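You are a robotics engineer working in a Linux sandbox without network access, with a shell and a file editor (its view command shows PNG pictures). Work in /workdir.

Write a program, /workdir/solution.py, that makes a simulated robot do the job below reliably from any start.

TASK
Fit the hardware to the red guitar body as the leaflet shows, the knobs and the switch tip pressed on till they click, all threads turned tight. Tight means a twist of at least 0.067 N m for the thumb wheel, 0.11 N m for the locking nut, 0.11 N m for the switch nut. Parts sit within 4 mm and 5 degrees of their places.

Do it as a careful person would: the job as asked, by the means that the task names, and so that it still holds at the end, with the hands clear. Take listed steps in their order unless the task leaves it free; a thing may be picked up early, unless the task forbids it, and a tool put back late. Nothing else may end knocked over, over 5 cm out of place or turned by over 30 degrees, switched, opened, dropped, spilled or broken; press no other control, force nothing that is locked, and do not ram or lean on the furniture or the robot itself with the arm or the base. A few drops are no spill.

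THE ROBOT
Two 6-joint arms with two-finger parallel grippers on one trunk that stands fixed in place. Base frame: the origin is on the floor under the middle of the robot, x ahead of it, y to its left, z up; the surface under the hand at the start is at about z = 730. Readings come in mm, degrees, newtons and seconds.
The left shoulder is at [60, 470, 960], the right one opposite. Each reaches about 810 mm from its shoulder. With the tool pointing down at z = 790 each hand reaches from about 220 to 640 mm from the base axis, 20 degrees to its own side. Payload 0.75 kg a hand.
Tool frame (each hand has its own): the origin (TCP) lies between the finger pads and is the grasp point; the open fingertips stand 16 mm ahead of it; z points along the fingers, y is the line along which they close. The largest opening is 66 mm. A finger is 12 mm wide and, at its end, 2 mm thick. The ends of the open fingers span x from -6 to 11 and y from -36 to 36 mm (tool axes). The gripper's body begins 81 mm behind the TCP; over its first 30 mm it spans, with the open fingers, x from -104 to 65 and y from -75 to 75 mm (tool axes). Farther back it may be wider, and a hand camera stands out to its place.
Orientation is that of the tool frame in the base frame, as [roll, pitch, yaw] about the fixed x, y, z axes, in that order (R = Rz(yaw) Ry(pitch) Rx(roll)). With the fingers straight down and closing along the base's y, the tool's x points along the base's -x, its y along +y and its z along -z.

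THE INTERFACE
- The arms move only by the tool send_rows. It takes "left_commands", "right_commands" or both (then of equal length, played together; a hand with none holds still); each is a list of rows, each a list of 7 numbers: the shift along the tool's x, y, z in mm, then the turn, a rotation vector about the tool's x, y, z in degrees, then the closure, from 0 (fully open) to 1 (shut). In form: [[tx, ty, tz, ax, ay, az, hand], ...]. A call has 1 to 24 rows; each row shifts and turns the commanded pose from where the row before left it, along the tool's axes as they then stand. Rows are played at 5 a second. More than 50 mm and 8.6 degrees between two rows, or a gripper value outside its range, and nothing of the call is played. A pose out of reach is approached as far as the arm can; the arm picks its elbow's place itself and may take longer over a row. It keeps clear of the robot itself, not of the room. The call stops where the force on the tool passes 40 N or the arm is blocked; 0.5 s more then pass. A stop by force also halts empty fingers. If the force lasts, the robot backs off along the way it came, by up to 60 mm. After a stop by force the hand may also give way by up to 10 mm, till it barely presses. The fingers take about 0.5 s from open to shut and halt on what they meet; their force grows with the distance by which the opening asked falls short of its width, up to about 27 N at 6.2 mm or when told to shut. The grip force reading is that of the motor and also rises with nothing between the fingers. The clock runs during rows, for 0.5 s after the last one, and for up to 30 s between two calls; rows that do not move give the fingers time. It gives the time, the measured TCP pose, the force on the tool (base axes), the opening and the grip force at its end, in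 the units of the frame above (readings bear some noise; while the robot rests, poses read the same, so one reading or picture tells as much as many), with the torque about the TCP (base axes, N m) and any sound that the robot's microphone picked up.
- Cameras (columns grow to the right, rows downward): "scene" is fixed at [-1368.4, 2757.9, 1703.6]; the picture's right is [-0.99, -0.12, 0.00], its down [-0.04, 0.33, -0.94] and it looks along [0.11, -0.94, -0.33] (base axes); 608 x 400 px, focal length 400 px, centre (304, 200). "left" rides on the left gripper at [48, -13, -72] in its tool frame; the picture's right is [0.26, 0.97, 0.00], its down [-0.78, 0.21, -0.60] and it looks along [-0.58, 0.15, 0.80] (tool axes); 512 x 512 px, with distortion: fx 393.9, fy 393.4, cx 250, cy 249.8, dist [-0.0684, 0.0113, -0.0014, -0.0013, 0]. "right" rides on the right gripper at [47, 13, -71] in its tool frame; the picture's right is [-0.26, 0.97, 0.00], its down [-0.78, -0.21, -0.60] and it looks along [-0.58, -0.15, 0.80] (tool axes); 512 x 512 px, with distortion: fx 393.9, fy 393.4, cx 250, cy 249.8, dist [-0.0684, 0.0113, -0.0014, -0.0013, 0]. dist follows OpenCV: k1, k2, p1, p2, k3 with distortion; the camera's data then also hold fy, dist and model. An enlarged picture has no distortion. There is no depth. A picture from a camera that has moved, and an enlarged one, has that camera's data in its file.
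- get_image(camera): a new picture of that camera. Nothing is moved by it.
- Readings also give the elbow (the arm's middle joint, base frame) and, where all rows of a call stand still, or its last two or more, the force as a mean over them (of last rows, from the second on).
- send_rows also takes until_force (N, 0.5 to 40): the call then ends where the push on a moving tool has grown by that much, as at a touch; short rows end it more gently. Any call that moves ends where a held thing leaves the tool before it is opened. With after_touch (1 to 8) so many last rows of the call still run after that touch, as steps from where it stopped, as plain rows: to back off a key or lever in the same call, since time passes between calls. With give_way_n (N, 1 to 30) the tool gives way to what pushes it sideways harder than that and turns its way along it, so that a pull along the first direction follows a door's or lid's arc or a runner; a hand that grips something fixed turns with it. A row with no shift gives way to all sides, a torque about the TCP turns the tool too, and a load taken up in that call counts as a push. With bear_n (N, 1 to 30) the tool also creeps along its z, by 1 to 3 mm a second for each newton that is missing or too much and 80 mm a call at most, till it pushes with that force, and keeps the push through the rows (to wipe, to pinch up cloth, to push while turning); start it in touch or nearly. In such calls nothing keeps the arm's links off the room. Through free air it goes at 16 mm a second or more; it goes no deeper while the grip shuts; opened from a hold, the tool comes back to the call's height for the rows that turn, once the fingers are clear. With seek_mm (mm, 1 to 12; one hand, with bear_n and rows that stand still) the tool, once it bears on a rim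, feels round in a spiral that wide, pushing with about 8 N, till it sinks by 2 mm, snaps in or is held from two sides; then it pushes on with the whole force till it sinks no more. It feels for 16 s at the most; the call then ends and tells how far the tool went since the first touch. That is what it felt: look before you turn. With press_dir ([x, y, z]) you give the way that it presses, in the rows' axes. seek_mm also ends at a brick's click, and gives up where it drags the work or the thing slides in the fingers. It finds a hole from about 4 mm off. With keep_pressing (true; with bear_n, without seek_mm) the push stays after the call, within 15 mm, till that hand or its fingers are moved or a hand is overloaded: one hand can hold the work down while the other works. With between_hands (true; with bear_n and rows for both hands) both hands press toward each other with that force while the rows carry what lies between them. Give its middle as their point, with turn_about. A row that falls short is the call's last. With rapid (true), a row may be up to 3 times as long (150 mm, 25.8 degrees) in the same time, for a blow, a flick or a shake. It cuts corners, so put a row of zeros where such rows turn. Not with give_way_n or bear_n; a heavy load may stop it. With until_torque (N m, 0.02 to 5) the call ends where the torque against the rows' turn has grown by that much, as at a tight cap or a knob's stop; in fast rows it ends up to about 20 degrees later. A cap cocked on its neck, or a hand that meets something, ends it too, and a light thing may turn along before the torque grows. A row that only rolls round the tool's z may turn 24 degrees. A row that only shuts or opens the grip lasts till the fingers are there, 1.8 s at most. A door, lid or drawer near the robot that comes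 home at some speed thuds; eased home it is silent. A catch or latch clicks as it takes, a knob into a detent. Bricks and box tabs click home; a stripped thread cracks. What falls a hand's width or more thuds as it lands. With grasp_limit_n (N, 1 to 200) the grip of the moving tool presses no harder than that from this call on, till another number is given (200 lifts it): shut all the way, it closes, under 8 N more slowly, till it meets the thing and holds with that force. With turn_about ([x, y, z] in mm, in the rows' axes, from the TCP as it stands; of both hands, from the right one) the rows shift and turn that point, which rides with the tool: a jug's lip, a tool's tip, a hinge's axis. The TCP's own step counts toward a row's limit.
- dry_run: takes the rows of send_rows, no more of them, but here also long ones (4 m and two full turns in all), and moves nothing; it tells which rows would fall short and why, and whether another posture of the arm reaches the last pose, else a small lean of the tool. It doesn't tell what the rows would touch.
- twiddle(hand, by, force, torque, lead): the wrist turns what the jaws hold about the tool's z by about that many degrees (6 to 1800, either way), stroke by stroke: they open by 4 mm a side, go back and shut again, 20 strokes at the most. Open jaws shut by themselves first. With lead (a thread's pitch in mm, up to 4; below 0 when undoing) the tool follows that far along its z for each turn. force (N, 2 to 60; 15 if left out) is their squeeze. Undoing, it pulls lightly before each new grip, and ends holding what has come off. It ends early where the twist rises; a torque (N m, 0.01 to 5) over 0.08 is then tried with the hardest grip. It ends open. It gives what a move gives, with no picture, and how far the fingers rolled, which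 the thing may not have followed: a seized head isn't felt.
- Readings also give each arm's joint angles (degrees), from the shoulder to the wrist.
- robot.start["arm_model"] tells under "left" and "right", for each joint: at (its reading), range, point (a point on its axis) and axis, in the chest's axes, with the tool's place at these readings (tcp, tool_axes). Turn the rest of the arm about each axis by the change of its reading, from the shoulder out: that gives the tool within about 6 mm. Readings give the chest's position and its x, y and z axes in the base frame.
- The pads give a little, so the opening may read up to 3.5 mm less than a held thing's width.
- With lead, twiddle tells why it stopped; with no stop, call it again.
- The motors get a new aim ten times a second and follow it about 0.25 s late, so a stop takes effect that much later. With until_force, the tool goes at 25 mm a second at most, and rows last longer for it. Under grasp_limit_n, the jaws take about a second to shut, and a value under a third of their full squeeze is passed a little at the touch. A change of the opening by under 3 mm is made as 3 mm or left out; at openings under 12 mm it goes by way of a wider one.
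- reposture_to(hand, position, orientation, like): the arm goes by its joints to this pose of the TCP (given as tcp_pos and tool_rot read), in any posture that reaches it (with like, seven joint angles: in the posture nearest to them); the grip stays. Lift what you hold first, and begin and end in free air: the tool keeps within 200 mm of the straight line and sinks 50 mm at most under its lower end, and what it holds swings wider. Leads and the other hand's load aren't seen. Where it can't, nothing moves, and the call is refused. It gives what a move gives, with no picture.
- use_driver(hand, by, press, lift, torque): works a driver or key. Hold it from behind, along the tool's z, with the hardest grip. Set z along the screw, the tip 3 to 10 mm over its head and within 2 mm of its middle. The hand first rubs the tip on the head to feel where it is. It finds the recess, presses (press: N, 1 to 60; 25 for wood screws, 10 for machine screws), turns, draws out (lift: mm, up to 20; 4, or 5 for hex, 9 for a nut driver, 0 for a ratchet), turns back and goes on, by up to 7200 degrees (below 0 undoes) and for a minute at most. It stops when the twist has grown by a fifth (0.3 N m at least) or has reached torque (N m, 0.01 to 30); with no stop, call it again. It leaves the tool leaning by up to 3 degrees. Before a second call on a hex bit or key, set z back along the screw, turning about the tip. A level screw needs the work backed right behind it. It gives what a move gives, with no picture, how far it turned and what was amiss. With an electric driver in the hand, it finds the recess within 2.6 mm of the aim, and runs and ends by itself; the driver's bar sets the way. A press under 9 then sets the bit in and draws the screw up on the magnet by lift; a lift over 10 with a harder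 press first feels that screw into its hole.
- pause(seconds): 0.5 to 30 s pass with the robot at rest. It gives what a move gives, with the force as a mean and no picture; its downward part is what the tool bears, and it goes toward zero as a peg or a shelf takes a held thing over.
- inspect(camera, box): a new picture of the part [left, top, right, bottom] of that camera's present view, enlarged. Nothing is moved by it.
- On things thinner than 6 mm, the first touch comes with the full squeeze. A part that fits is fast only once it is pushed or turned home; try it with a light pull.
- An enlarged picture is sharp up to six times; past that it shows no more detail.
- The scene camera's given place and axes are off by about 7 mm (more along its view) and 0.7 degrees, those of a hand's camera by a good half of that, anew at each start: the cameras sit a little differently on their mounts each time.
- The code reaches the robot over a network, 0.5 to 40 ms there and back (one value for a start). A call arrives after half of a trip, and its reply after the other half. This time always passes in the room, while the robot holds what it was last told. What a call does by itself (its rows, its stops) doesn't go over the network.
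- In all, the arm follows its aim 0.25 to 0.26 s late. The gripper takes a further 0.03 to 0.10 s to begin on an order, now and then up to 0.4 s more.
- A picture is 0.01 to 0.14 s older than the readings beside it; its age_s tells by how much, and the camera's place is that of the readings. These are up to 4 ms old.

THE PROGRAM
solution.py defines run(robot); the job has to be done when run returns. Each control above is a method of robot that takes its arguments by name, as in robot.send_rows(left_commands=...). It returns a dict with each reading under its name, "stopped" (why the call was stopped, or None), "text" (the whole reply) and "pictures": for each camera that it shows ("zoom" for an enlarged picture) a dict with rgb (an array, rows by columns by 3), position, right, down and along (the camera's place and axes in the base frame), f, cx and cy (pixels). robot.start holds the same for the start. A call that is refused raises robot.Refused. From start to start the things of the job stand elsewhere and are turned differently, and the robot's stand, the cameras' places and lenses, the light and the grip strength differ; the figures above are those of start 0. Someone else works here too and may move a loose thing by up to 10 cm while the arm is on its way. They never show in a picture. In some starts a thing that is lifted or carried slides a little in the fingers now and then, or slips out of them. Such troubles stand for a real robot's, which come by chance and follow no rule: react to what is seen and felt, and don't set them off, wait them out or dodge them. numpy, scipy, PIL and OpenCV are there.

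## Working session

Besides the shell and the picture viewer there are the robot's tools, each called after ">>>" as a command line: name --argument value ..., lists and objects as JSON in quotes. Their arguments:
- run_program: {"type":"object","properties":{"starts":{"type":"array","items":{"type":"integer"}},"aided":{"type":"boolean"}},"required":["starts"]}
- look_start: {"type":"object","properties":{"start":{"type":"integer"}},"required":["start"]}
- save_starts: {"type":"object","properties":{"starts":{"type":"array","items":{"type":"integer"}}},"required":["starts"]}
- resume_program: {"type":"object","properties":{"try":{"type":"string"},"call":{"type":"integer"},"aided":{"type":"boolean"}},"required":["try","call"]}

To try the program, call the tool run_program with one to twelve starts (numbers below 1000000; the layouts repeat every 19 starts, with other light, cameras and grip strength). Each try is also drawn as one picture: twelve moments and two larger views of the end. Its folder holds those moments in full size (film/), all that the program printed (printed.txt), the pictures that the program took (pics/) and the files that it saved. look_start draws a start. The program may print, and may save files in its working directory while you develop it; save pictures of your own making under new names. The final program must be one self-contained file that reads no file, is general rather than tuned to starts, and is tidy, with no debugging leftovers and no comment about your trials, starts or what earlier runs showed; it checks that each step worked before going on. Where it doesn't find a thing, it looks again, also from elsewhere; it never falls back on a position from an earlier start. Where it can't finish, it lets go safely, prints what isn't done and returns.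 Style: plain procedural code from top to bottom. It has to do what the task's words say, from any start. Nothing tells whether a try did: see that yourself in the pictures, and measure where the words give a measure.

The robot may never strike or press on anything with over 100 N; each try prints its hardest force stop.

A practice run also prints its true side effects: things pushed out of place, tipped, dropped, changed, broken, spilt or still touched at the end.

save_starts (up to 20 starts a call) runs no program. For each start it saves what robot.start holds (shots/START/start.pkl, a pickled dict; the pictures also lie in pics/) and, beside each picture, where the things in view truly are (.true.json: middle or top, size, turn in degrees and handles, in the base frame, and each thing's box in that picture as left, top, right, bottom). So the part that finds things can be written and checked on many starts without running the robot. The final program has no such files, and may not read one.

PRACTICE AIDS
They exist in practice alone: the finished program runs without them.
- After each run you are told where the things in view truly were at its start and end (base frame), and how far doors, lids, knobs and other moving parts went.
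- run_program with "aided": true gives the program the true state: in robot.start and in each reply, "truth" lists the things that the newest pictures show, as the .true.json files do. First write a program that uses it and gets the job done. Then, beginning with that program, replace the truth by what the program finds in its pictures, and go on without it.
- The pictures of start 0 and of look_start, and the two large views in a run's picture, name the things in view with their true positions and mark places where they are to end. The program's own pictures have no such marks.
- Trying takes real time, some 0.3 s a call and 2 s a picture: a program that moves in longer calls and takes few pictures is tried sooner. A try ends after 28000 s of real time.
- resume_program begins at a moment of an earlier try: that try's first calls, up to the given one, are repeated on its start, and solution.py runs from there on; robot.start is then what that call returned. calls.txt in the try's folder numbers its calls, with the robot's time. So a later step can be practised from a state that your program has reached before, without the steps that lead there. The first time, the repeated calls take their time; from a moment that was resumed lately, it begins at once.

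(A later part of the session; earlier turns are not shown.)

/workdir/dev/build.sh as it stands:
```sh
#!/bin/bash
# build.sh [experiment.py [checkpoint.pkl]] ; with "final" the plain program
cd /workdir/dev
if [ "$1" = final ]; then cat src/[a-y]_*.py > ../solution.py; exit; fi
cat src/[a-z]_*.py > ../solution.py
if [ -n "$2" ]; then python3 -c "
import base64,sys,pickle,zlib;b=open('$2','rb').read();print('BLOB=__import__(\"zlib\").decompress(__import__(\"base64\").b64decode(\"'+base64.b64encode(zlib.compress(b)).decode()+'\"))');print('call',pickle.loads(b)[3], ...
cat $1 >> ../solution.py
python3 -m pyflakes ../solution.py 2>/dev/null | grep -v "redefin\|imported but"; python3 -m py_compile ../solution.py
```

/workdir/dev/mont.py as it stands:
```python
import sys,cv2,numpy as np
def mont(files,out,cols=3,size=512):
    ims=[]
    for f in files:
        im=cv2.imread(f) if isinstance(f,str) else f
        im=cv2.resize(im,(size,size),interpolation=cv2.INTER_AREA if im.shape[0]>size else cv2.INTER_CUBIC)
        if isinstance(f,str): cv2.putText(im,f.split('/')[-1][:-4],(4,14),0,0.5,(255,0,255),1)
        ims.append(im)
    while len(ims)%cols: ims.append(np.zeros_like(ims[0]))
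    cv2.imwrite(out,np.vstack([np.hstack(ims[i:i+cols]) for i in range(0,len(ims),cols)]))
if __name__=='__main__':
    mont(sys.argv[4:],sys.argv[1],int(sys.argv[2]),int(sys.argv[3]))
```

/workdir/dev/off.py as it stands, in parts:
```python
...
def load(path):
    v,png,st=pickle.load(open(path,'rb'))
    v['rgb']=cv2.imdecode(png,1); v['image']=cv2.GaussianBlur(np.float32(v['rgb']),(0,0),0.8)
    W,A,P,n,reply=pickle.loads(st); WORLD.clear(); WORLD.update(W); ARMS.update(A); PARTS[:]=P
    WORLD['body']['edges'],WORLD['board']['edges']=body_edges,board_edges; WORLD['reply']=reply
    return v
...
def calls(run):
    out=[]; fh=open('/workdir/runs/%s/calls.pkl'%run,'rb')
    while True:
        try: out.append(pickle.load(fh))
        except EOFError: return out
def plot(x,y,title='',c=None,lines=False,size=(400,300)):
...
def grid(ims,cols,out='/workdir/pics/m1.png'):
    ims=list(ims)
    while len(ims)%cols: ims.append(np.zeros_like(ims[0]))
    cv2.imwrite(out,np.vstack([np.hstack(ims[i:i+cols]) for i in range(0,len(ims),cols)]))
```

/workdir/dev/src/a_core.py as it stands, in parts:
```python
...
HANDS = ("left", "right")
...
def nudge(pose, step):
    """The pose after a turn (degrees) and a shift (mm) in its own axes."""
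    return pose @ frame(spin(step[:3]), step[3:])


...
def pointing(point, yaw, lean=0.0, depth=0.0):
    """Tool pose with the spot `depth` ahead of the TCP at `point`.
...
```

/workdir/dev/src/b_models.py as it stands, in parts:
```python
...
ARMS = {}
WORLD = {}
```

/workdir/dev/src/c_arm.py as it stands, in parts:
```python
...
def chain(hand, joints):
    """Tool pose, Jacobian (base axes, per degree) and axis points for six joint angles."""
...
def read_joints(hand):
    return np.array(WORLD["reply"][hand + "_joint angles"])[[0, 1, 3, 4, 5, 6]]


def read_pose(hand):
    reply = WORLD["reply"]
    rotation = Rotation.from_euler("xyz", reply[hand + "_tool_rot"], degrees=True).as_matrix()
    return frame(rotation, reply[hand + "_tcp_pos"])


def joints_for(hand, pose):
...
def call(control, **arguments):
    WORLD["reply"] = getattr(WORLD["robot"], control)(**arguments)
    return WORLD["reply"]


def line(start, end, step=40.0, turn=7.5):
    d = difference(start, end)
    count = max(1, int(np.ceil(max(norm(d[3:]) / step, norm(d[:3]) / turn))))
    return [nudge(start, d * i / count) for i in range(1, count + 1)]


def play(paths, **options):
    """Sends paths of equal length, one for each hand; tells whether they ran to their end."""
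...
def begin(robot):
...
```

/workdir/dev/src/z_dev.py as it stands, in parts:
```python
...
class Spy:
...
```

>>> resume_program --try "021_start6" --call 75

```text
start 6: the program crashed; ended at 135 s after 12 calls; force stops 0; side effects: gb wheel0 is still touched; picture: runs/023_start6/film.png
truly, at the start (base frame, mm): open-coil pickup middle [498.0, 245.0, 742.0], turned -79.0 degrees; pickup ring middle [635.0, -379.0, 749.0], turned -84.0 degrees; covered pickup middle [496.0, 328.0, 742.0], turned -98.0 degrees; pickup ring middle [645.0, -479.0, 749.0], turned -84.0 degrees; guitar bridge middle [676.0, 243.0, 736.0], turned -70.0 degrees; tailpiece middle [690.0, 343.0, 737.0], turned -123.0 degrees; switch washer middle [544.0, -369.0, 748.0], turned -84.0 degrees; thumb wheel middle [483.0, -361.0, 749.0], turned -84.0 degrees; locking nut middle [494.0, -472.0, 746.0], turned -84.0 degrees; thumb wheel middle [488.0, -416.0, 749.0], turned -84.0 degrees; locking nut middle [500.0, -528.0, 746.0], turned -84.0 degrees; volume knob middle [423.0, -367.0, 747.0], turned -84.0 degrees; volume knob middle [434.0, -478.0, 747.0], turned -84.0 degrees; tone knob middle [429.0, -422.0, 747.0], turned -84.0 degrees; tone knob middle [440.0, -534.0, 747.0], turned -84.0 degrees; switch nut middle [551.0, -438.0, 751.0], turned -84.0 degrees
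truly, at the end (base frame, mm): open-coil pickup middle [498.0, 245.0, 742.0], turned -79.0 degrees; pickup ring middle [633.0, -379.0, 749.0], turned -84.0 degrees; covered pickup middle [496.0, 328.0, 742.0], turned -98.0 degrees; pickup ring middle [644.0, -478.0, 749.0], turned -84.0 degrees; guitar bridge middle [676.0, 243.0, 736.0], turned -70.0 degrees; tailpiece middle [690.0, 343.0, 737.0], turned -123.0 degrees; switch washer middle [541.0, -369.0, 748.0], turned -84.0 degrees; thumb wheel middle [477.0, -362.0, 786.0], turned -93.0 degrees; locking nut middle [492.0, -473.0, 746.0], turned -84.0 degrees; thumb wheel middle [486.0, -417.0, 749.0], turned -84.0 degrees; volume knob middle [420.0, -368.0, 747.0], turned -84.0 degrees; tone knob middle [426.0, -423.0, 747.0], turned -84.0 degrees; parts board middle [549.0, -438.0, 740.0], turned -84.0 degrees; valve middle [453.0, 475.0, 779.0], turned -90.0 degrees; valve holder middle [453.0, 475.0, 739.0], turned -90.0 degrees; guitar body middle [345.0, -68.0, 769.0], turned -82.0 degrees
Traceback (most recent call last):
  File "solution.py", line 948, in run
    v = look(h); P = fit_part(v, part, v["tool"] @ part["in_tool"], [2, 2, 1, 3, 3, 1]); dlog("in tool", (inv(v["tool"]) @ P)[:3, 3], (inv(v["tool"]) @ P)[:3, 2] * 57.3)
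                                                                                                          ~~~~~~~~~~~~~~~^~~
ValueError: matmul: Input operand 1 does not have enough dimensions (has 0, gufunc core with signature (n?,k),(k,m?)->(n?,m?) requires 1)
```

```bash
cd /workdir; R=runs/023_start6; cat $R/dev.txt | cut -c1-220; ls $R; python3 dev/mont.py pics/m1.png 3 512 $R/f*_[2468].jpg $R/f*_9.jpg $R/z0.png
```

```text
#76 126s   r [484.2, -358.4, 799.7] F[1.1, -0.5, 2.8] Mz-0.01 o43.9/0.0  
    f0077_1 board 353 0.95 [-0.14 -0.11 -0.02  0.4  -0.08  0.06] [ 554.85 -437.22  738.93] 5.7
    f0077_2 wheel 48 0.94 [-0.01 -0.02 -0.   -0.05  0.02  0.05] [ 486.69 -359.6   746.68] 5.7
in tool [ 1.35 -2.05 52.24] [  0.25   0.53 -57.3 ]
#78 127s   r [483.0, -359.2, 773.3] F[0.8, 0.5, 3.8] Mz-0.02 o43.9/0.0  
#79 129s   r [483.7, -359.3, 774.1] F[1.5, -0.5, 3.6] Mz-0.06 o43.9/0.1  
    f0080_3 board 325 0.93 [-0.    0.05  0.08 -0.21 -0.14 -0.09] [ 554.66 -437.38  738.84] 5.8
    f0080_4 wheel 48 0.96 [ 0.   -0.03 -0.   -0.04  0.03  0.12] [ 486.41 -359.85  746.7 ] 5.8
in tool [ 1.21 -0.76 26.57] [ -0.16   0.19 -57.3 ]
#81 131s   r [480.9, -360.3, 759.7] F[-3.2, -0.6, 2.8] Mz-0.08 o43.9/0.1  
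    f0082_5 board 242 0.93 [-0.07 -0.04 -0.05  0.2  -0.1   0.12] [ 554.87 -437.46  738.96] 5.8
    f0082_6 wheel 48 0.94 [-0.   -0.03 -0.   -0.03  0.03  0.13] [ 486.68 -359.86  746.69] 5.8
in tool [-2.25 -0.52 12.09] [  0.77   0.24 -57.29]
== checkpoint pre 83
#84 132s   r [481.7, -360.0, 759.4] F[-2.7, -0.7, 2.2] Mz0.06 o17.2/26.0  
    f0085_7 board 125 0.81 [ 0.42  0.1  -0.12  1.42  0.43 -1.14] [ 556.25 -436.89  737.82] 5.7
    f0085_8 wheel 20 1.00 [ 0.   -0.06 -0.    0.04  0.11  0.08] [ 488.29 -359.13  746.21] 5.7
in tool [-3.1  -0.24 12.29] [  0.56  -0.2  -57.3 ]
#86 135s   r [475.8, -362.5, 795.6] F[1.3, 0.6, -5.3] Mz0.03 o17.2/26.2  
    f0087_9 wheel 20 0.55 [ 0.28 -0.69 -0.   -0.09  0.06  0.2 ] [ 481.75 -360.82  782.48] 5.9
calls.pkl
calls.txt
ck_pre.pkl
dev.txt
f0077_1.jpg
f0077_2.jpg
f0080_3.jpg
f0080_4.jpg
f0082_5.jpg
f0082_6.jpg
f0085_7.jpg
f0085_8.jpg
f0087_9.jpg
film
film.png
pics
printed.txt
solution.py
v0077.pkl
v0080.pkl
v0082.pkl
v0085.pkl
v0087.pkl
z0.png
```

View /workdir/pics/m1.png

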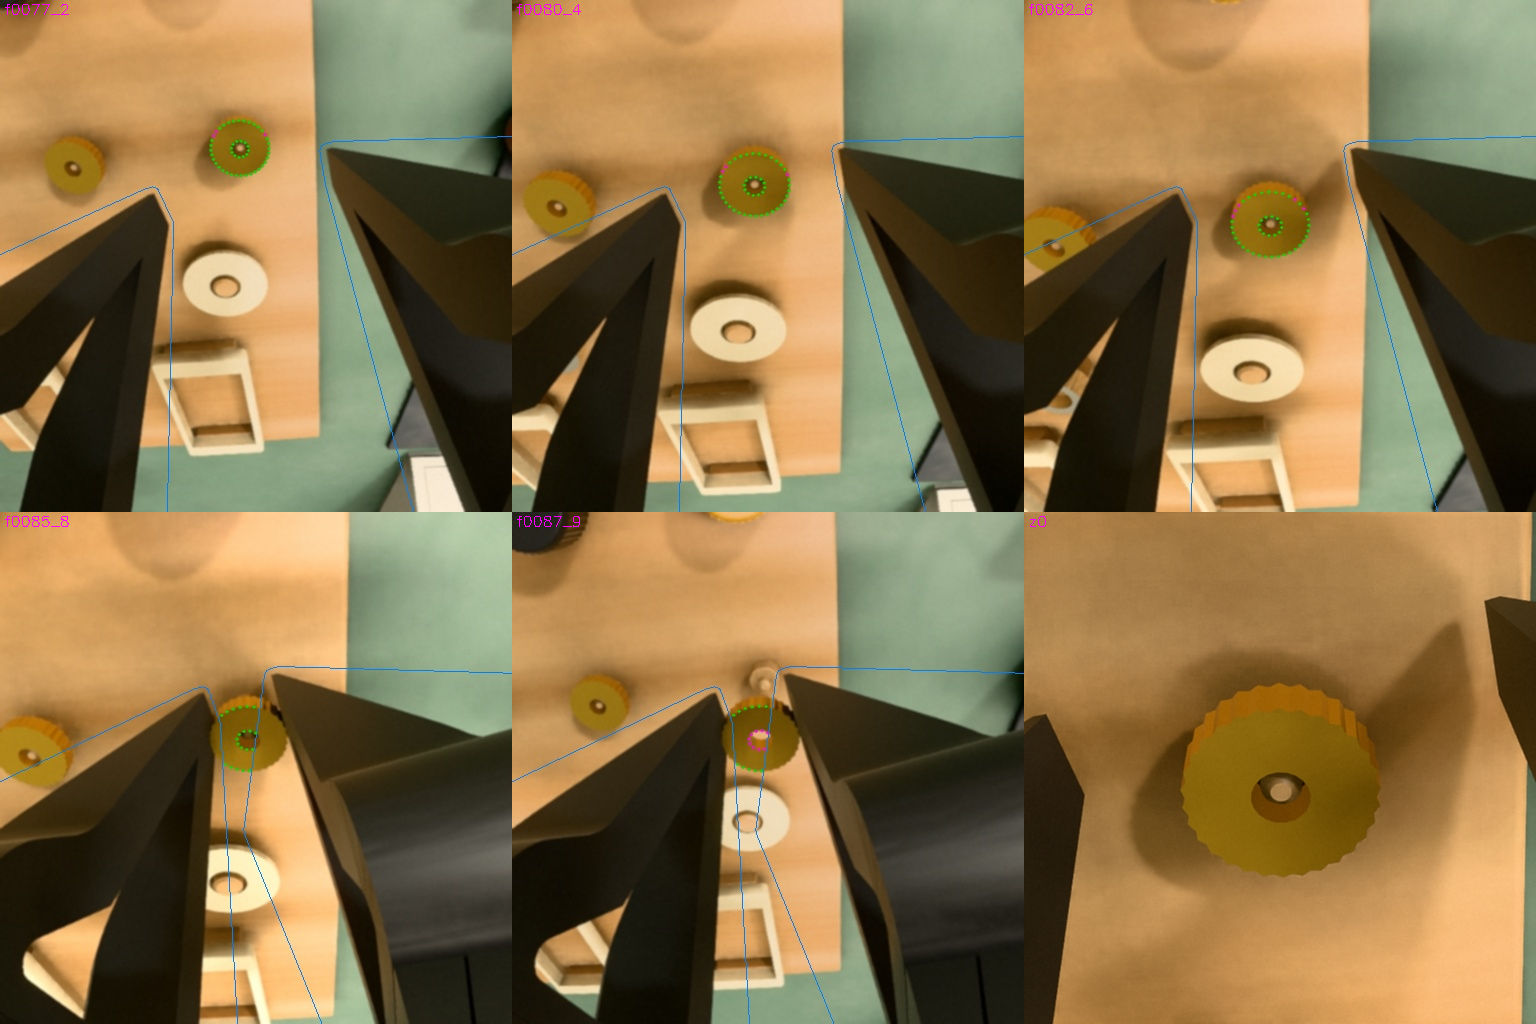

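```bash
cd /workdir/dev; cat > o7.py <<'E'
exec(open('off.py').read())
class R: pass
def track(start,runs):
    r=R(); r.start=pickle.load(open('../shots/%d/start.pkl'%start,'rb')); begin(r)
    cmd={h:read_pose(h) for h in HANDS}; out=[]; last=0
    for run in runs:
        for n,name,kw,rep in calls(run):
            if n<=last: continue
            last=n
            for h in HANDS:
                if h+'_commands' not in kw: continue
                qs=[joints_for(h,cmd[h])]
                for row in kw[h+'_commands']:
                    cmd[h]=nudge(cmd[h],np.r_[row[3:6],row[:3]]); qs.append(joints_for(h,cmd[h]))
                WORLD['reply']=rep
                q=joints_for(h,read_pose(h))
                out.append(dict(n=n,h=h,qs=np.array(qs),q=q,qr=read_joints(h),rep=rep,cmd=cmd[h]))
                if rep['stopped']: cmd[h]=read_pose(h)
    return out
if __name__=='__main__':
    D=track(6,['020_start6','021_start6','023_start6'])
    for d in D:
        if d['h']=='right':
            print(d['n'],'q',d['q'].round(0),'chain-read',(d['q']-d['qr']).round(1),'lag',d['qs'][-1]-d['q'],'last',d['qs'][-1]-d['qs'][max(-5,-len(d['qs']))], d['rep']['stopped'] and 'STOP' or '')
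    print(D[0]['rep']['text'])
E
python3 o7.py
```

```text
8 q [  5. -20. 133.  -0.  66.   5.] chain-read [-0.  -0.1  0.  -0.1 -0.   0.1] lag [-0.25  0.31  0.34  0.05 -0.16 -0.17] last [-1.74  2.3   4.24 -0.   -6.54 -1.74] 
9 q [  5. -20. 133.  -0.  66.   5.] chain-read [-0.1 -0.   0.  -0.1  0.1  0. ] lag [-0.17  0.26  0.26  0.16 -0.03 -0.13] last [ 0.  0.  0. -0. -0.  0.] 
11 q [  5. -20. 133.  -0.  66.   5.] chain-read [-0.1 -0.  -0.  -0.1  0.1 -0.1] lag [-0.18  0.26  0.2   0.27  0.02 -0.09] last [-0. -0. -0. -0.  0. -0.] 
13 q [  5. -19. 133.  -0.  66.   5.] chain-read [-0.  -0.  -0.  -0.1  0.1  0.1] lag [-0.14  0.16  0.17  0.15  0.05 -0.5 ] last [ 0. -0.  0.  0.  0. -0.] 
16 q [  3.  11. 106.  -3.  64.   3.] chain-read [-0.  0. -0. -0.  0.  0.] lag [-0.08  0.2   0.59 -0.11 -0.33 -0.14] last [-1.05  2.37  3.   -0.03 -5.38 -1.01] 
18 q [  4.  20. 106.  -3.  55. -56.] chain-read [-0.  -0.   0.   0.   0.  -0.1] lag [-0.12  0.41  0.41  0.21 -0.31 -0.16] last [-1.01  3.06  1.99 -0.03 -5.04 -0.95] 
20 q [  4.  21. 103.  -2.  57.  55.] chain-read [-0.   0.   0.  -0.  -0.   0.1] lag [-0.09  0.44  0.15  0.12  0.01 -0.  ] last [-0.96  2.95  1.98  0.01 -4.92 -1.  ] 
22 q [  7.  21. 104.  -5.  41.  11.] chain-read [ 0.  -0.  -0.1  0.1  0.1 -0.1] lag [-0.07  0.31  0.46  0.01 -0.45 -0.13] last [-0.97  3.02  1.94  0.12 -5.   -0.89] 
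24 q [41. 44. 44. -3. 95.  4.] chain-read [ 0.  -0.1  0.2 -0.1 -0.1  0.1] lag [-0.11 -0.96  0.2   0.56 -0.07 -0.47] last [-0.72 -1.51  8.55 -0.01 -7.04 -0.76] 
26 q [ 37.  49.  42.  -3.  89. -45.] chain-read [-0.   0.  -0.1 -0.   0.1 -0.1] lag [-0.24 -0.45  0.91  0.87 -0.45 -0.44] last [-0.68 -0.19  6.1   0.01 -5.91 -0.72] 
28 q [46. 44. 56. -9. 74. 40.] chain-read [-0.  -0.  -0.  -0.  -0.1  0. ] lag [-0.21 -0.87  1.03  0.75 -0.84 -0.27] last [-0.69  1.01  3.96 -0.02 -5.01 -0.26] 
30 q [ 27. -14. 129.  -2.  66.  30.] chain-read [-0.1 -0.   0.  -0.   0.1 -0.1] lag [-0.44  0.08  0.44  0.68 -0.24 -1.12] last [-1.46  2.38  4.    0.05 -6.35 -1.58] 
47 q [47. 36. 62. -3. 74.  3.] chain-read [-0.  -0.  -0.1 -0.1  0.1 -0. ] lag [-0.01 -0.55  1.24  1.06 -0.95 -0.63] last [-0.73  0.75  4.47  0.15 -5.22 -0.83] 
49 q [50. 60. 44. -3. 42.  3.] chain-read [-0.   0.1 -0.1  0.1  0.1 -0.1] lag [ 0.05 -0.93  1.6   1.53 -1.34 -0.86] last [-0.64  2.17  1.6   0.65 -3.77 -1.05] 
50 q [50. 62. 45. -3. 38.  3.] chain-read [-0.  -0.1  0.1  0.   0.  -0.2] lag [ 0.19 -0.54  1.07  1.63 -0.84 -0.93] last [-0.64  2.74  0.48  0.71 -3.21 -1.13] 
51 q [50. 62. 45. -3. 39.  3.] chain-read [ 0.  -0.1  0.1  0.   0.  -0.1] lag [ 0.17 -0.73  1.14  1.47 -1.12 -0.81] last [-0.  0. -0.  0.  0. -0.] 
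52 q [ 51.  57.  54. -10.  33.  13.] chain-read [ 0.  -0.   0.2 -0.1 -0.1  0. ] lag [ 4.73 -1.49  2.13  2.43  0.05 -1.26] last [ 2.48 -1.73  3.49 -2.77 -1.49  4.36] 
53 q [ 52.  52.  65. -14.  28.  19.] chain-read [ 0.  -0.   0.  -0.1 -0.1  0.2] lag [ 5.62 -1.49  1.9   2.59  0.09 -1.64] last [ 1.68 -4.11  8.21 -2.92 -3.9   4.15] 
54 q [ 57.  48.  74. -17.  25.  23.] chain-read [-0.1 -0.   0.1  0.1 -0.1 -0.1] lag [ 2.47 -1.42  1.46  1.78 -0.8  -0.38] last [ 1.75 -4.07  8.09 -3.91 -3.7   5.26] STOP
55 q [ 57.  48.  74. -17.  25.  23.] chain-read [ 0.  -0.   0.1  0.1  0.  -0.1] lag [-0.   -0.01  0.    0.01  0.01 -0.01] last [ 0. -0.  0. -0. -0.  0.] 
56 q [ 57.  48.  74. -17.  25.  23.] chain-read [ 0.  -0.   0.   0.   0.1 -0. ] lag [ 0.22 -0.02  0.03  0.07 -0.01  0.03] last [-0.  0.  0. -0. -0.  0.] 
57 q [ 57.  42.  72. -13.  33.  19.] chain-read [-0.  -0.1  0.   0.1  0.  -0.1] lag [ 0.25 -1.12 -0.59  0.07  0.29 -0.18] last [-0.   -6.83 -1.74  3.97  8.29 -4.53] 
58 q [50. 29. 72. -3. 69.  3.] chain-read [-0.  -0.   0.1  0.1  0.   0. ] lag [ 0.08  0.43  0.11 -0.13 -0.05 -0.24] last [-0.81  1.08  4.    0.15 -5.09 -0.85] 
59 q [52. 19. 89. -3. 63.  3.] chain-read [-0.   0.   0.   0.1  0.  -0.1] lag [ 15.25   0.79 -14.64   2.94  21.72  -4.44] last [-0.76 -0.69  6.78  0.14 -6.06 -0.95] 
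61 q [48. 61. 33. -4. 83. 29.] chain-read [ 0.   0.2 -0.2 -0.   0.2 -0.1] lag [ 16.31   2.23 -13.64   1.76  19.24  -3.21] last [-0.6   1.04  3.72  0.03 -2.6  -0.62] 
62 q [48. 63. 37. -4. 78. 29.] chain-read [-0.  -0.1  0.2 -0.1 -0.1  0.1] lag [16.37 -3.33 -3.92  1.87 14.77 -3.02] last [-0.62 -1.63  7.02 -0.   -5.39 -0.51] 
63 q [48. 63. 36. -5. 80. 29.] chain-read [ 0.   0.1 -0.1 -0.1  0.  -0.1] lag [16.5  -2.86 -4.94  1.94 14.95 -3.07] last [-0.62 -2.43  8.63  0.02 -6.19 -0.47] 
64 q [48. 63. 37. -4. 77. 29.] chain-read [-0.1 -0.   0.1  0.  -0.1 -0. ] lag [16.46 -4.05 -1.41  2.01 13.34 -2.84] last [-0.63 -0.58  4.21 -0.02 -3.63 -0.57] 
65 q [48. 64. 37. -4. 79. 29.] chain-read [-0.1  0.  -0.1  0.1  0.1 -0.1] lag [16.82 -4.65 -0.04  1.96 13.14 -2.8 ] last [0.25 0.17 0.9  0.79 1.48 0.49] 
66 q [48. 65. 35. -2. 83. 34.] chain-read [-0.  -0.1  0.1  0.  -0.1  0.1] lag [21.75 -5.1   1.36  4.24 14.01 -1.96] last [ 2.16  0.41 -0.63  1.64  2.45  2.28] 
67 q [48. 61. 42. -0. 82. 35.] chain-read [-0.  0. -0.  0. -0.  0.] lag [22.36 -5.84  2.4   4.34 14.46 -2.1 ] last [ 0.82 -3.3   6.42  1.78 -0.41  0.64] 
68 q [50. 55. 55.  0. 76. 36.] chain-read [ 0.   0.  -0.   0.   0.1 -0.1] lag [22.39 -6.29  2.33  4.39 14.43 -2.07] last [ 1.5  -5.35  9.88  0.42 -4.69  0.86] 
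69 q [52. 50. 64.  0. 71. 37.] chain-read [-0.1  0.   0.  -0.   0.   0. ] lag [21.98 -6.63  1.89  4.52 14.94 -2.48] last [ 1.62 -5.05  9.13  0.49 -4.26  0.97] 
70 q [54. 46. 72.  1. 68. 38.] chain-read [ 0. -0. -0.  0.  0.  0.] lag [21.46 -7.14  1.84  4.62 15.25 -2.58] last [ 1.34 -4.17  7.31  0.44 -3.29  0.79] 
71 q [55. 43. 78.  1. 64. 39.] chain-read [ 0.   0.1 -0.1  0.   0.1 -0. ] lag [21.45 -7.66  1.84  4.6  16.12 -2.78] last [ 1.21 -3.73  6.35  0.42 -2.76  0.69] 
72 q [57. 40. 84.  1. 61. 40.] chain-read [ 0. -0.  0. -0. -0.  0.] lag [21.62 -8.26  1.91  4.88 16.92 -3.19] last [ 1.45 -3.6   5.93  0.49 -2.51  0.92] 
73 q [56. 34. 80.  1. 72. 40.] chain-read [ 0.1  0.1  0.  -0.  -0.   0. ] lag [15.77 -3.99 -9.52  2.47 19.65 -2.39] last [-0.36 -1.99 -9.2  -0.13 11.19  0.4 ] 
74 q [ 60.   7. 107.  -3.  57.   3.] chain-read [-0.1 -0.   0.1  0.  -0.1 -0.1] lag [ 14.21  -1.5  -14.17   4.27  23.39  -5.88] last [-0.79 -0.13  5.94  0.19 -5.75 -1.18] 
76 q [16. 31. 97. -2. 53.  3.] chain-read [ 0.  -0.1  0.1 -0.1 -0.   0.1] lag [16.34 -5.48 -6.39 -2.99 19.69 -1.69] last [-1.07  1.58  3.5  -0.16 -5.11 -0.73] 
78 q [16. 34. 97. -2. 49.  3.] chain-read [ 0.  -0.  -0.1  0.   0.  -0. ] lag [16.17 -6.98 -4.12 -3.3  18.71 -1.4 ] last [-1.1   2.    2.94 -0.2  -4.98 -0.71] 
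79 q [16. 34. 98. -3. 49.  3.] chain-read [-0.1 -0.1  0.1 -0.   0.  -0.1] lag [16.09 -6.78 -4.34 -3.09 19.   -1.73] last [-1.11  2.02  2.91 -0.21 -4.97 -0.7 ] 
81 q [16. 36. 98. -3. 48.  3.] chain-read [-0.  0. -0. -0.  0. -0.] lag [15.94 -7.6  -3.37 -3.03 18.22 -1.97] last [-0.98  0.93  0.95 -0.18 -1.92 -0.78] 
84 q [16. 36. 98. -3. 48.  3.] chain-read [ 0.   0.1 -0.  -0.   0.1  0.1] lag [15.92 -7.65 -3.34 -3.   18.45 -1.81] last [ 0.  0. -0.  0.  0.  0.] 
86 q [15. 32. 97. -3. 54.  2.] chain-read [-0.   0.  -0.  -0.1 -0.  -0. ] lag [16.4  -6.59 -7.91 -2.93 20.26 -1.82] last [ 0.2  -1.83 -2.97  0.19  4.79 -0.31] 
time_s: 3.6
left_tcp_pos: [290.6, 329.6, 943.0]
left_tool_rot: [-179.0, 0.4, 180.0]
left_wrist_force: [0.5, -0.2, 3.2]
left_moment: [0.18, 0.16, -0.03]
left_opening: 66.0
left_finger_force: 0.1
left_joint angles: [30.8, -12.4, 0.0, 126.6, 0.8, 65.0, 30.4]
left_elbow: [53.9, 473.2, 1266.1]
right_tcp_pos: [343.7, -466.5, 1025.7]
right_tool_rot: [-179.9, -0.6, 179.9]
right_wrist_force: [3.0, 0.3, 1.4]
right_moment: [-0.04, 0.14, 0.0]
right_opening: 66.0
right_finger_force: 0.1
right_joint angles: [0.8, -13.4, 0.0, 111.1, 0.0, 82.9, 0.8]
right_elbow: [49.0, -470.0, 1266.0]
left joints allow a turn about the tool's z of: [200.0, -140.0]
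chest position: [-0.0, 0.1, 960.0]
chest axes: [[1.0, 0.0, 0.0], [0.0, 1.0, 0.0], [0.0, 0.0, 1.0]]
```

```bash
cd /workdir/dev; cat > x8.py <<'E'
def run(robot):
    begin(Spy(robot)); h = "right"; arm = ARMS[h]; log = []
    def rec(tag): log.append((tag, WORLD["reply"]["time_s"], joints_for(h, arm["aim"]), joints_for(h, read_pose(h)), WORLD["reply"][h + "_wrist_force"], WORLD["reply"][h + "_moment"]))
    for k, r in enumerate((300, 440, 520, 575)):
        P = pointing([60 + r, -470, 830], 0)
        play({h: line(arm["aim"], P)}); rec((k, "go"))
        q0 = joints_for(h, P); amp = np.array([1, 1.5, 1.5, 1.5, 1.5, 1.5]) * [1, -1, 1, 1, 1, 1]
        for s in list(np.linspace(0, 1, 5)) + list(np.linspace(1, -1, 11)) + list(np.linspace(-1, 1, 11)):
            play({h: [chain(h, q0 + amp * s)[0]]}); rec((k, "step"))
        for t in (0.5, 1, 2, 4): call("pause", seconds=t); rec((k, "wait"))
        for s in (-2, 2, -2):
            play({h: line(arm["aim"], chain(h, q0 + amp * s)[0], 8, 2)}); rec((k, "big"))
            for t in (0.5, 1, 2): call("pause", seconds=t); rec((k, "wait"))
    pickle.dump(log, open("id.pkl", "wb"))
E
./build.sh x8.py
```

```text
(no output)
```

>>> run_program --starts '[6,4]' --aided true

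```text
start 6: the program ran to its end; ended at 212 s after 176 calls; force stops 0; side effects: none; picture: runs/024_start6/film.png
truly, at the start (base frame, mm): open-coil pickup middle [498.0, 245.0, 742.0], turned -79.0 degrees; pickup ring middle [635.0, -379.0, 749.0], turned -84.0 degrees; covered pickup middle [496.0, 328.0, 742.0], turned -98.0 degrees; pickup ring middle [645.0, -479.0, 749.0], turned -84.0 degrees; guitar bridge middle [676.0, 243.0, 736.0], turned -70.0 degrees; tailpiece middle [690.0, 343.0, 737.0], turned -123.0 degrees; switch washer middle [544.0, -369.0, 748.0], turned -84.0 degrees; thumb wheel middle [483.0, -361.0, 749.0], turned -84.0 degrees; locking nut middle [494.0, -472.0, 746.0], turned -84.0 degrees; thumb wheel middle [488.0, -416.0, 749.0], turned -84.0 degrees; locking nut middle [500.0, -528.0, 746.0], turned -84.0 degrees; volume knob middle [423.0, -367.0, 747.0], turned -84.0 degrees; volume knob middle [434.0, -478.0, 747.0], turned -84.0 degrees; tone knob middle [429.0, -422.0, 747.0], turned -84.0 degrees; tone knob middle [440.0, -534.0, 747.0], turned -84.0 degrees; switch nut middle [551.0, -438.0, 751.0], turned -84.0 degrees
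truly, at the end (base frame, mm): open-coil pickup middle [498.0, 245.0, 742.0], turned -79.0 degrees; covered pickup middle [496.0, 328.0, 742.0], turned -98.0 degrees; pickup ring middle [645.0, -479.0, 749.0], turned -84.0 degrees; guitar bridge middle [676.0, 243.0, 736.0], turned -70.0 degrees; tailpiece middle [690.0, 343.0, 737.0], turned -123.0 degrees; parts board middle [551.0, -438.0, 740.0], turned -84.0 degrees; guitar body middle [557.0, -30.0, 770.0], turned -90.0 degrees

start 4: the program ran to its end; ended at 211 s after 176 calls; force stops 0; side effects: none; picture: runs/024_start4/film.png
truly, at the start (base frame, mm): open-coil pickup middle [418.0, 263.0, 742.0], turned -75.0 degrees; pickup ring middle [621.0, -431.0, 749.0], turned -114.0 degrees; covered pickup middle [460.0, 329.0, 742.0], turned -87.0 degrees; pickup ring middle [581.0, -523.0, 749.0], turned -114.0 degrees; guitar bridge middle [719.0, 266.0, 736.0], turned -71.0 degrees; tailpiece middle [606.0, 302.0, 737.0], turned -98.0 degrees; switch washer middle [546.0, -377.0, 748.0], turned -114.0 degrees; locking nut middle [452.0, -443.0, 746.0], turned -114.0 degrees; thumb wheel middle [475.0, -391.0, 749.0], turned -114.0 degrees; locking nut middle [430.0, -494.0, 746.0], turned -114.0 degrees; volume knob middle [442.0, -316.0, 747.0], turned -114.0 degrees; volume knob middle [397.0, -419.0, 747.0], turned -114.0 degrees; tone knob middle [420.0, -367.0, 747.0], turned -114.0 degrees; tone knob middle [375.0, -470.0, 747.0], turned -114.0 degrees; switch nut middle [518.0, -441.0, 751.0], turned -114.0 degrees; switch tip middle [492.0, -501.0, 749.0], turned -114.0 degrees
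truly, at the end (base frame, mm): open-coil pickup middle [418.0, 263.0, 742.0], turned -75.0 degrees; pickup ring middle [621.0, -431.0, 749.0], turned -114.0 degrees; covered pickup middle [460.0, 329.0, 742.0], turned -87.0 degrees; pickup ring middle [581.0, -523.0, 749.0], turned -114.0 degrees; guitar bridge middle [719.0, 266.0, 736.0], turned -71.0 degrees; tailpiece middle [606.0, 302.0, 737.0], turned -98.0 degrees; parts board middle [518.0, -441.0, 740.0], turned -114.0 degrees; guitar body middle [557.0, -30.0, 770.0], turned -90.0 degrees
```

```bash
cd /workdir/dev; cat > o8.py <<'E'
exec(open('off.py').read())
ims=[]
for run in ('024_start6',):
  L=pickle.load(open('../runs/%s/id.pkl'%run,'rb'))
  for k in range(4):
    S=[l for l in L if l[0][0]==k]
    c=np.array([l[2] for l in S]); q=np.array([l[3] for l in S]); t=np.array([l[1] for l in S])
    for j in range(6):
        ims.append(plot(c[:32,j]-c[0,j],(c-q)[:32,j],'r%d j%d lag vs cmd'%(k,j),lines=True,size=(300,250)))
grid(ims,6)
for run in ('024_start6','024_start4'):
  L=pickle.load(open('../runs/%s/id.pkl'%run,'rb'))
  for l in L:
    if l[0][1] in('big','wait','go') and l[0][0] in (1,3): print(l[0],l[1],l[2]-l[3],l[4],l[5])
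E
python3 o8.py
```

```text
(1, 'go') 53.7 [-0.03  0.13 -0.03  0.36 -0.4  -0.23] [-5.5, -0.6, 0.1] [-0.07, -0.04, 0.05]
(1, 'wait') 74.9 [ 0.11 -1.41  0.61 -0.05 -0.16 -0.06] [7.9, 0.0, -4.0] [0.05, -0.19, -0.02]
(1, 'wait') 76.4 [ 0.11 -1.37  0.56 -0.05 -0.15 -0.06] [8.3, 0.6, -3.7] [0.06, -0.12, 0.0]
(1, 'wait') 79.0 [ 0.1  -1.3   0.52 -0.05 -0.17 -0.07] [6.5, -0.4, -3.3] [0.05, -0.15, -0.02]
(1, 'wait') 83.5 [ 0.07 -1.17  0.44 -0.05 -0.23 -0.1 ] [5.0, -0.3, -2.3] [0.01, -0.13, -0.01]
(1, 'big') 85.4 [-0.16  0.1  -0.04 -0.11 -0.71 -0.27] [-6.6, -0.4, 1.3] [0.07, 0.2, -0.05]
(1, 'wait') 86.5 [-0.22  0.    0.21  0.   -0.75 -0.4 ] [-8.2, 1.2, 2.2] [0.04, 0.07, -0.06]
(1, 'wait') 88.0 [-0.22 -0.04  0.3   0.   -0.81 -0.4 ] [-6.7, 0.8, 2.6] [0.02, 0.09, -0.07]
(1, 'wait') 90.5 [-0.2  -0.04  0.32 -0.   -0.72 -0.38] [-6.4, 0.5, 0.9] [0.04, 0.1, -0.07]
(1, 'big') 92.8 [ 0.09 -1.3   0.63  0.2  -0.08 -0.06] [7.1, -0.2, -3.0] [-0.04, -0.16, 0.05]
(1, 'wait') 93.9 [ 0.06 -1.26  0.6   0.19 -0.19 -0.08] [7.1, 0.6, -4.2] [-0.05, -0.16, 0.03]
(1, 'wait') 95.4 [ 0.08 -1.23  0.55  0.19 -0.17 -0.07] [6.8, 0.8, -3.9] [-0.04, -0.17, 0.06]
(1, 'wait') 97.9 [ 0.06 -1.17  0.51  0.19 -0.19 -0.08] [6.0, 0.3, -3.4] [-0.02, -0.13, 0.02]
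(1, 'big') 100.2 [-0.1   0.3  -0.35 -0.26 -0.29 -0.05] [-7.0, -0.4, 0.9] [0.06, 0.16, -0.05]
(1, 'wait') 101.3 [-0.1   0.26 -0.3  -0.26 -0.32 -0.05] [-6.8, 0.1, 1.6] [0.01, 0.15, -0.08]
(1, 'wait') 102.8 [-0.09  0.29 -0.3  -0.27 -0.24 -0.03] [-6.3, -0.1, 1.5] [0.11, 0.13, -0.06]
(1, 'wait') 105.3 [-0.08  0.23 -0.19 -0.27 -0.29 -0.02] [-4.2, 0.4, 1.4] [0.06, 0.1, -0.04]
(3, 'go') 159.4 [-0.01 -0.24  0.44  0.   -0.41  0.09] [-13.7, 0.6, 0.3] [-0.04, -0.14, 0.04]
(3, 'wait') 180.7 [ 0.11 -2.44  1.55  0.2  -0.68 -0.01] [13.2, 0.3, -3.6] [-0.07, -0.15, 0.02]
(3, 'wait') 182.2 [ 0.09 -2.45  1.73  0.19 -0.85 -0.03] [14.6, 0.9, -3.3] [-0.04, -0.12, 0.04]
(3, 'wait') 184.7 [ 0.09 -2.37  1.63  0.19 -0.83 -0.03] [13.3, 0.0, -2.5] [-0.09, -0.08, 0.04]
(3, 'wait') 189.2 [ 0.05 -2.16  1.51  0.2  -0.81 -0.07] [10.4, -0.3, -1.3] [-0.04, -0.09, 0.0]
(3, 'big') 191.6 [-0.14 -0.74  1.43 -0.07 -1.32 -0.14] [-8.5, 0.2, 1.1] [0.12, 0.21, -0.02]
(3, 'wait') 192.6 [-0.14 -0.73  1.39 -0.08 -1.19 -0.15] [-5.5, -0.5, 1.5] [0.09, 0.15, -0.05]
(3, 'wait') 194.1 [-0.13 -0.79  1.45 -0.08 -1.2  -0.14] [-5.7, 0.5, 1.3] [0.04, 0.14, -0.01]
(3, 'wait') 196.6 [-0.12 -0.84  1.51 -0.08 -1.21 -0.13] [-5.6, 1.1, 1.1] [0.02, 0.13, -0.05]
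(3, 'big') 199.2 [ 0.16 -2.38  1.42  0.2  -0.79 -0.02] [6.6, 0.7, -4.6] [-0.09, -0.14, 0.02]
(3, 'wait') 200.2 [ 0.14 -2.32  1.39  0.2  -0.82 -0.03] [5.8, 0.1, -2.8] [-0.01, -0.13, -0.01]
(3, 'wait') 201.7 [ 0.13 -2.22  1.31  0.2  -0.84 -0.04] [1.4, 0.8, -4.3] [-0.01, -0.17, 0.04]
(3, 'wait') 204.2 [ 0.13 -2.21  1.42  0.2  -0.96 -0.05] [0.1, 0.0, -3.6] [-0.03, -0.19, 0.02]
(3, 'big') 206.8 [-0.16 -0.54  1.08 -0.07 -1.18 -0.18] [-12.0, -0.1, 0.4] [0.01, 0.16, -0.03]
(3, 'wait') 207.8 [-0.18 -0.7   1.41 -0.08 -1.25 -0.18] [-6.6, -0.3, 2.9] [-0.02, 0.18, -0.01]
(3, 'wait') 209.3 [-0.16 -0.58  1.15 -0.08 -1.01 -0.18] [-6.2, 0.8, 1.0] [0.0, 0.17, -0.02]
(3, 'wait') 211.8 [-0.15 -0.63  1.2  -0.08 -1.01 -0.17] [-6.3, 0.1, 1.1] [0.01, 0.12, 0.0]
(1, 'go') 53.6 [ 0.18  0.29 -0.51  0.24  0.32  0.25] [-7.5, -0.4, 1.1] [-0.05, -0.11, 0.06]
(1, 'wait') 74.5 [ 0.02 -1.29  0.7   0.45 -0.27 -0.01] [8.4, 0.1, -3.8] [-0.05, -0.22, 0.07]
(1, 'wait') 76.0 [ 0.02 -1.25  0.65  0.45 -0.27 -0.01] [6.6, 0.3, -3.7] [-0.07, -0.19, 0.02]
(1, 'wait') 78.5 [ 0.01 -1.19  0.57  0.45 -0.26 -0.02] [6.8, -0.2, -3.6] [-0.01, -0.16, 0.08]
(1, 'wait') 83.0 [ 0.02 -1.07  0.51  0.33 -0.31  0.04] [5.2, -0.1, -2.9] [-0.09, -0.14, 0.04]
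(1, 'big') 85.0 [-0.18  0.12 -0.09 -0.25 -0.57  0.08] [-7.6, 0.5, 1.8] [0.04, 0.17, -0.07]
(1, 'wait') 86.0 [-0.17  0.12 -0.07 -0.26 -0.49  0.1 ] [-6.9, 1.5, 2.3] [0.06, 0.15, -0.04]
(1, 'wait') 87.5 [-0.17  0.07  0.01 -0.26 -0.53  0.1 ] [-5.5, 1.3, 1.4] [0.07, 0.18, -0.08]
(1, 'wait') 90.0 [-0.15  0.06  0.06 -0.27 -0.46  0.11] [-5.0, 0.2, 0.9] [0.06, 0.14, -0.08]
(1, 'big') 92.4 [ 0.11 -1.31  0.78  0.21 -0.14  0.06] [8.1, 0.8, -4.5] [-0.11, -0.18, 0.07]
(1, 'wait') 93.4 [ 0.1  -1.28  0.78  0.21 -0.26  0.04] [8.6, -0.7, -3.5] [-0.05, -0.11, 0.03]
(1, 'wait') 94.9 [ 0.09 -1.25  0.73  0.21 -0.23  0.03] [6.6, 0.3, -3.5] [-0.09, -0.12, 0.03]
(1, 'wait') 97.4 [ 0.09 -1.18  0.65  0.21 -0.23  0.03] [7.5, 0.4, -3.6] [-0.05, -0.14, 0.05]
(1, 'big') 99.8 [-0.28  0.13 -0.08 -0.1  -0.6  -0.51] [-7.2, 0.6, 2.7] [0.07, 0.16, -0.02]
(1, 'wait') 100.8 [-0.27  0.13 -0.07 -0.11 -0.52 -0.5 ] [-7.1, 0.6, 1.3] [0.03, 0.13, -0.06]
(1, 'wait') 102.3 [-0.24  0.1   0.03 -0.11 -0.58 -0.47] [-6.5, 0.5, 2.0] [0.06, 0.12, -0.04]
(1, 'wait') 104.8 [-0.23  0.08  0.08 -0.12 -0.52 -0.45] [-5.9, 1.0, 1.6] [0.07, 0.07, -0.05]
(3, 'go') 158.3 [-0.04 -0.38  0.52  0.2  -0.44  0.13] [-14.2, -0.4, -0.2] [-0.07, -0.09, 0.0]
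(3, 'wait') 179.7 [ 0.24 -2.25  1.27  0.2  -0.49  0.03] [15.2, 0.2, -3.9] [-0.07, -0.13, 0.05]
(3, 'wait') 181.2 [ 0.21 -2.22  1.31  0.2  -0.55 -0.  ] [13.3, -0.3, -2.4] [-0.07, -0.09, 0.02]
(3, 'wait') 183.7 [ 0.2  -2.12  1.22  0.2  -0.57 -0.01] [13.0, 1.1, -2.4] [-0.08, -0.13, 0.0]
(3, 'wait') 188.2 [ 0.15 -1.94  1.08  0.2  -0.51 -0.06] [9.7, -1.5, -2.5] [-0.05, -0.05, 0.01]
(3, 'big') 190.3 [-0.19 -0.87  1.63 -0.37 -1.7   0.18] [-15.0, 0.0, 1.2] [0.12, 0.2, -0.01]
(3, 'wait') 191.4 [-0.21 -0.8   1.51 -0.27 -1.55  0.13] [-14.4, 1.2, 1.0] [0.04, 0.16, -0.04]
(3, 'wait') 192.9 [-0.21 -0.91  1.74 -0.28 -1.66  0.15] [-13.5, -0.1, 0.9] [0.03, 0.18, -0.02]
(3, 'wait') 195.4 [-0.19 -0.94  1.78 -0.28 -1.58  0.16] [-11.3, -0.7, 1.8] [0.04, 0.17, -0.02]
(3, 'big') 197.9 [ 0.19 -2.18  1.22 -0.06 -0.29  0.27] [17.3, 0.2, -3.2] [-0.1, -0.21, 0.02]
(3, 'wait') 198.9 [ 0.12 -2.09  1.08 -0.09 -0.54  0.09] [6.4, -1.2, -3.5] [0.06, -0.2, -0.01]
(3, 'wait') 200.5 [ 0.12 -2.05  1.12 -0.09 -0.6   0.09] [6.9, -0.2, -4.0] [0.06, -0.23, -0.06]
(3, 'wait') 203.0 [ 0.13 -1.96  1.08 -0.08 -0.56  0.1 ] [7.0, 0.0, -3.0] [0.08, -0.16, 0.0]
(3, 'big') 205.6 [-0.24 -0.31  0.53 -0.27 -0.96 -0.02] [-15.8, 1.3, 0.8] [0.07, 0.16, -0.03]
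(3, 'wait') 206.6 [-0.22 -0.55  0.94 -0.28 -1.12  0.11] [-14.1, 1.5, 0.6] [0.05, 0.08, -0.02]
(3, 'wait') 208.2 [-0.21 -0.49  0.84 -0.28 -0.98  0.11] [-13.5, 1.6, 1.3] [0.09, 0.06, -0.01]
(3, 'wait') 210.7 [-0.19 -0.6   1.06 -0.28 -1.09  0.14] [-11.9, 0.8, 0.7] [0.09, 0.08, 0.01]
```

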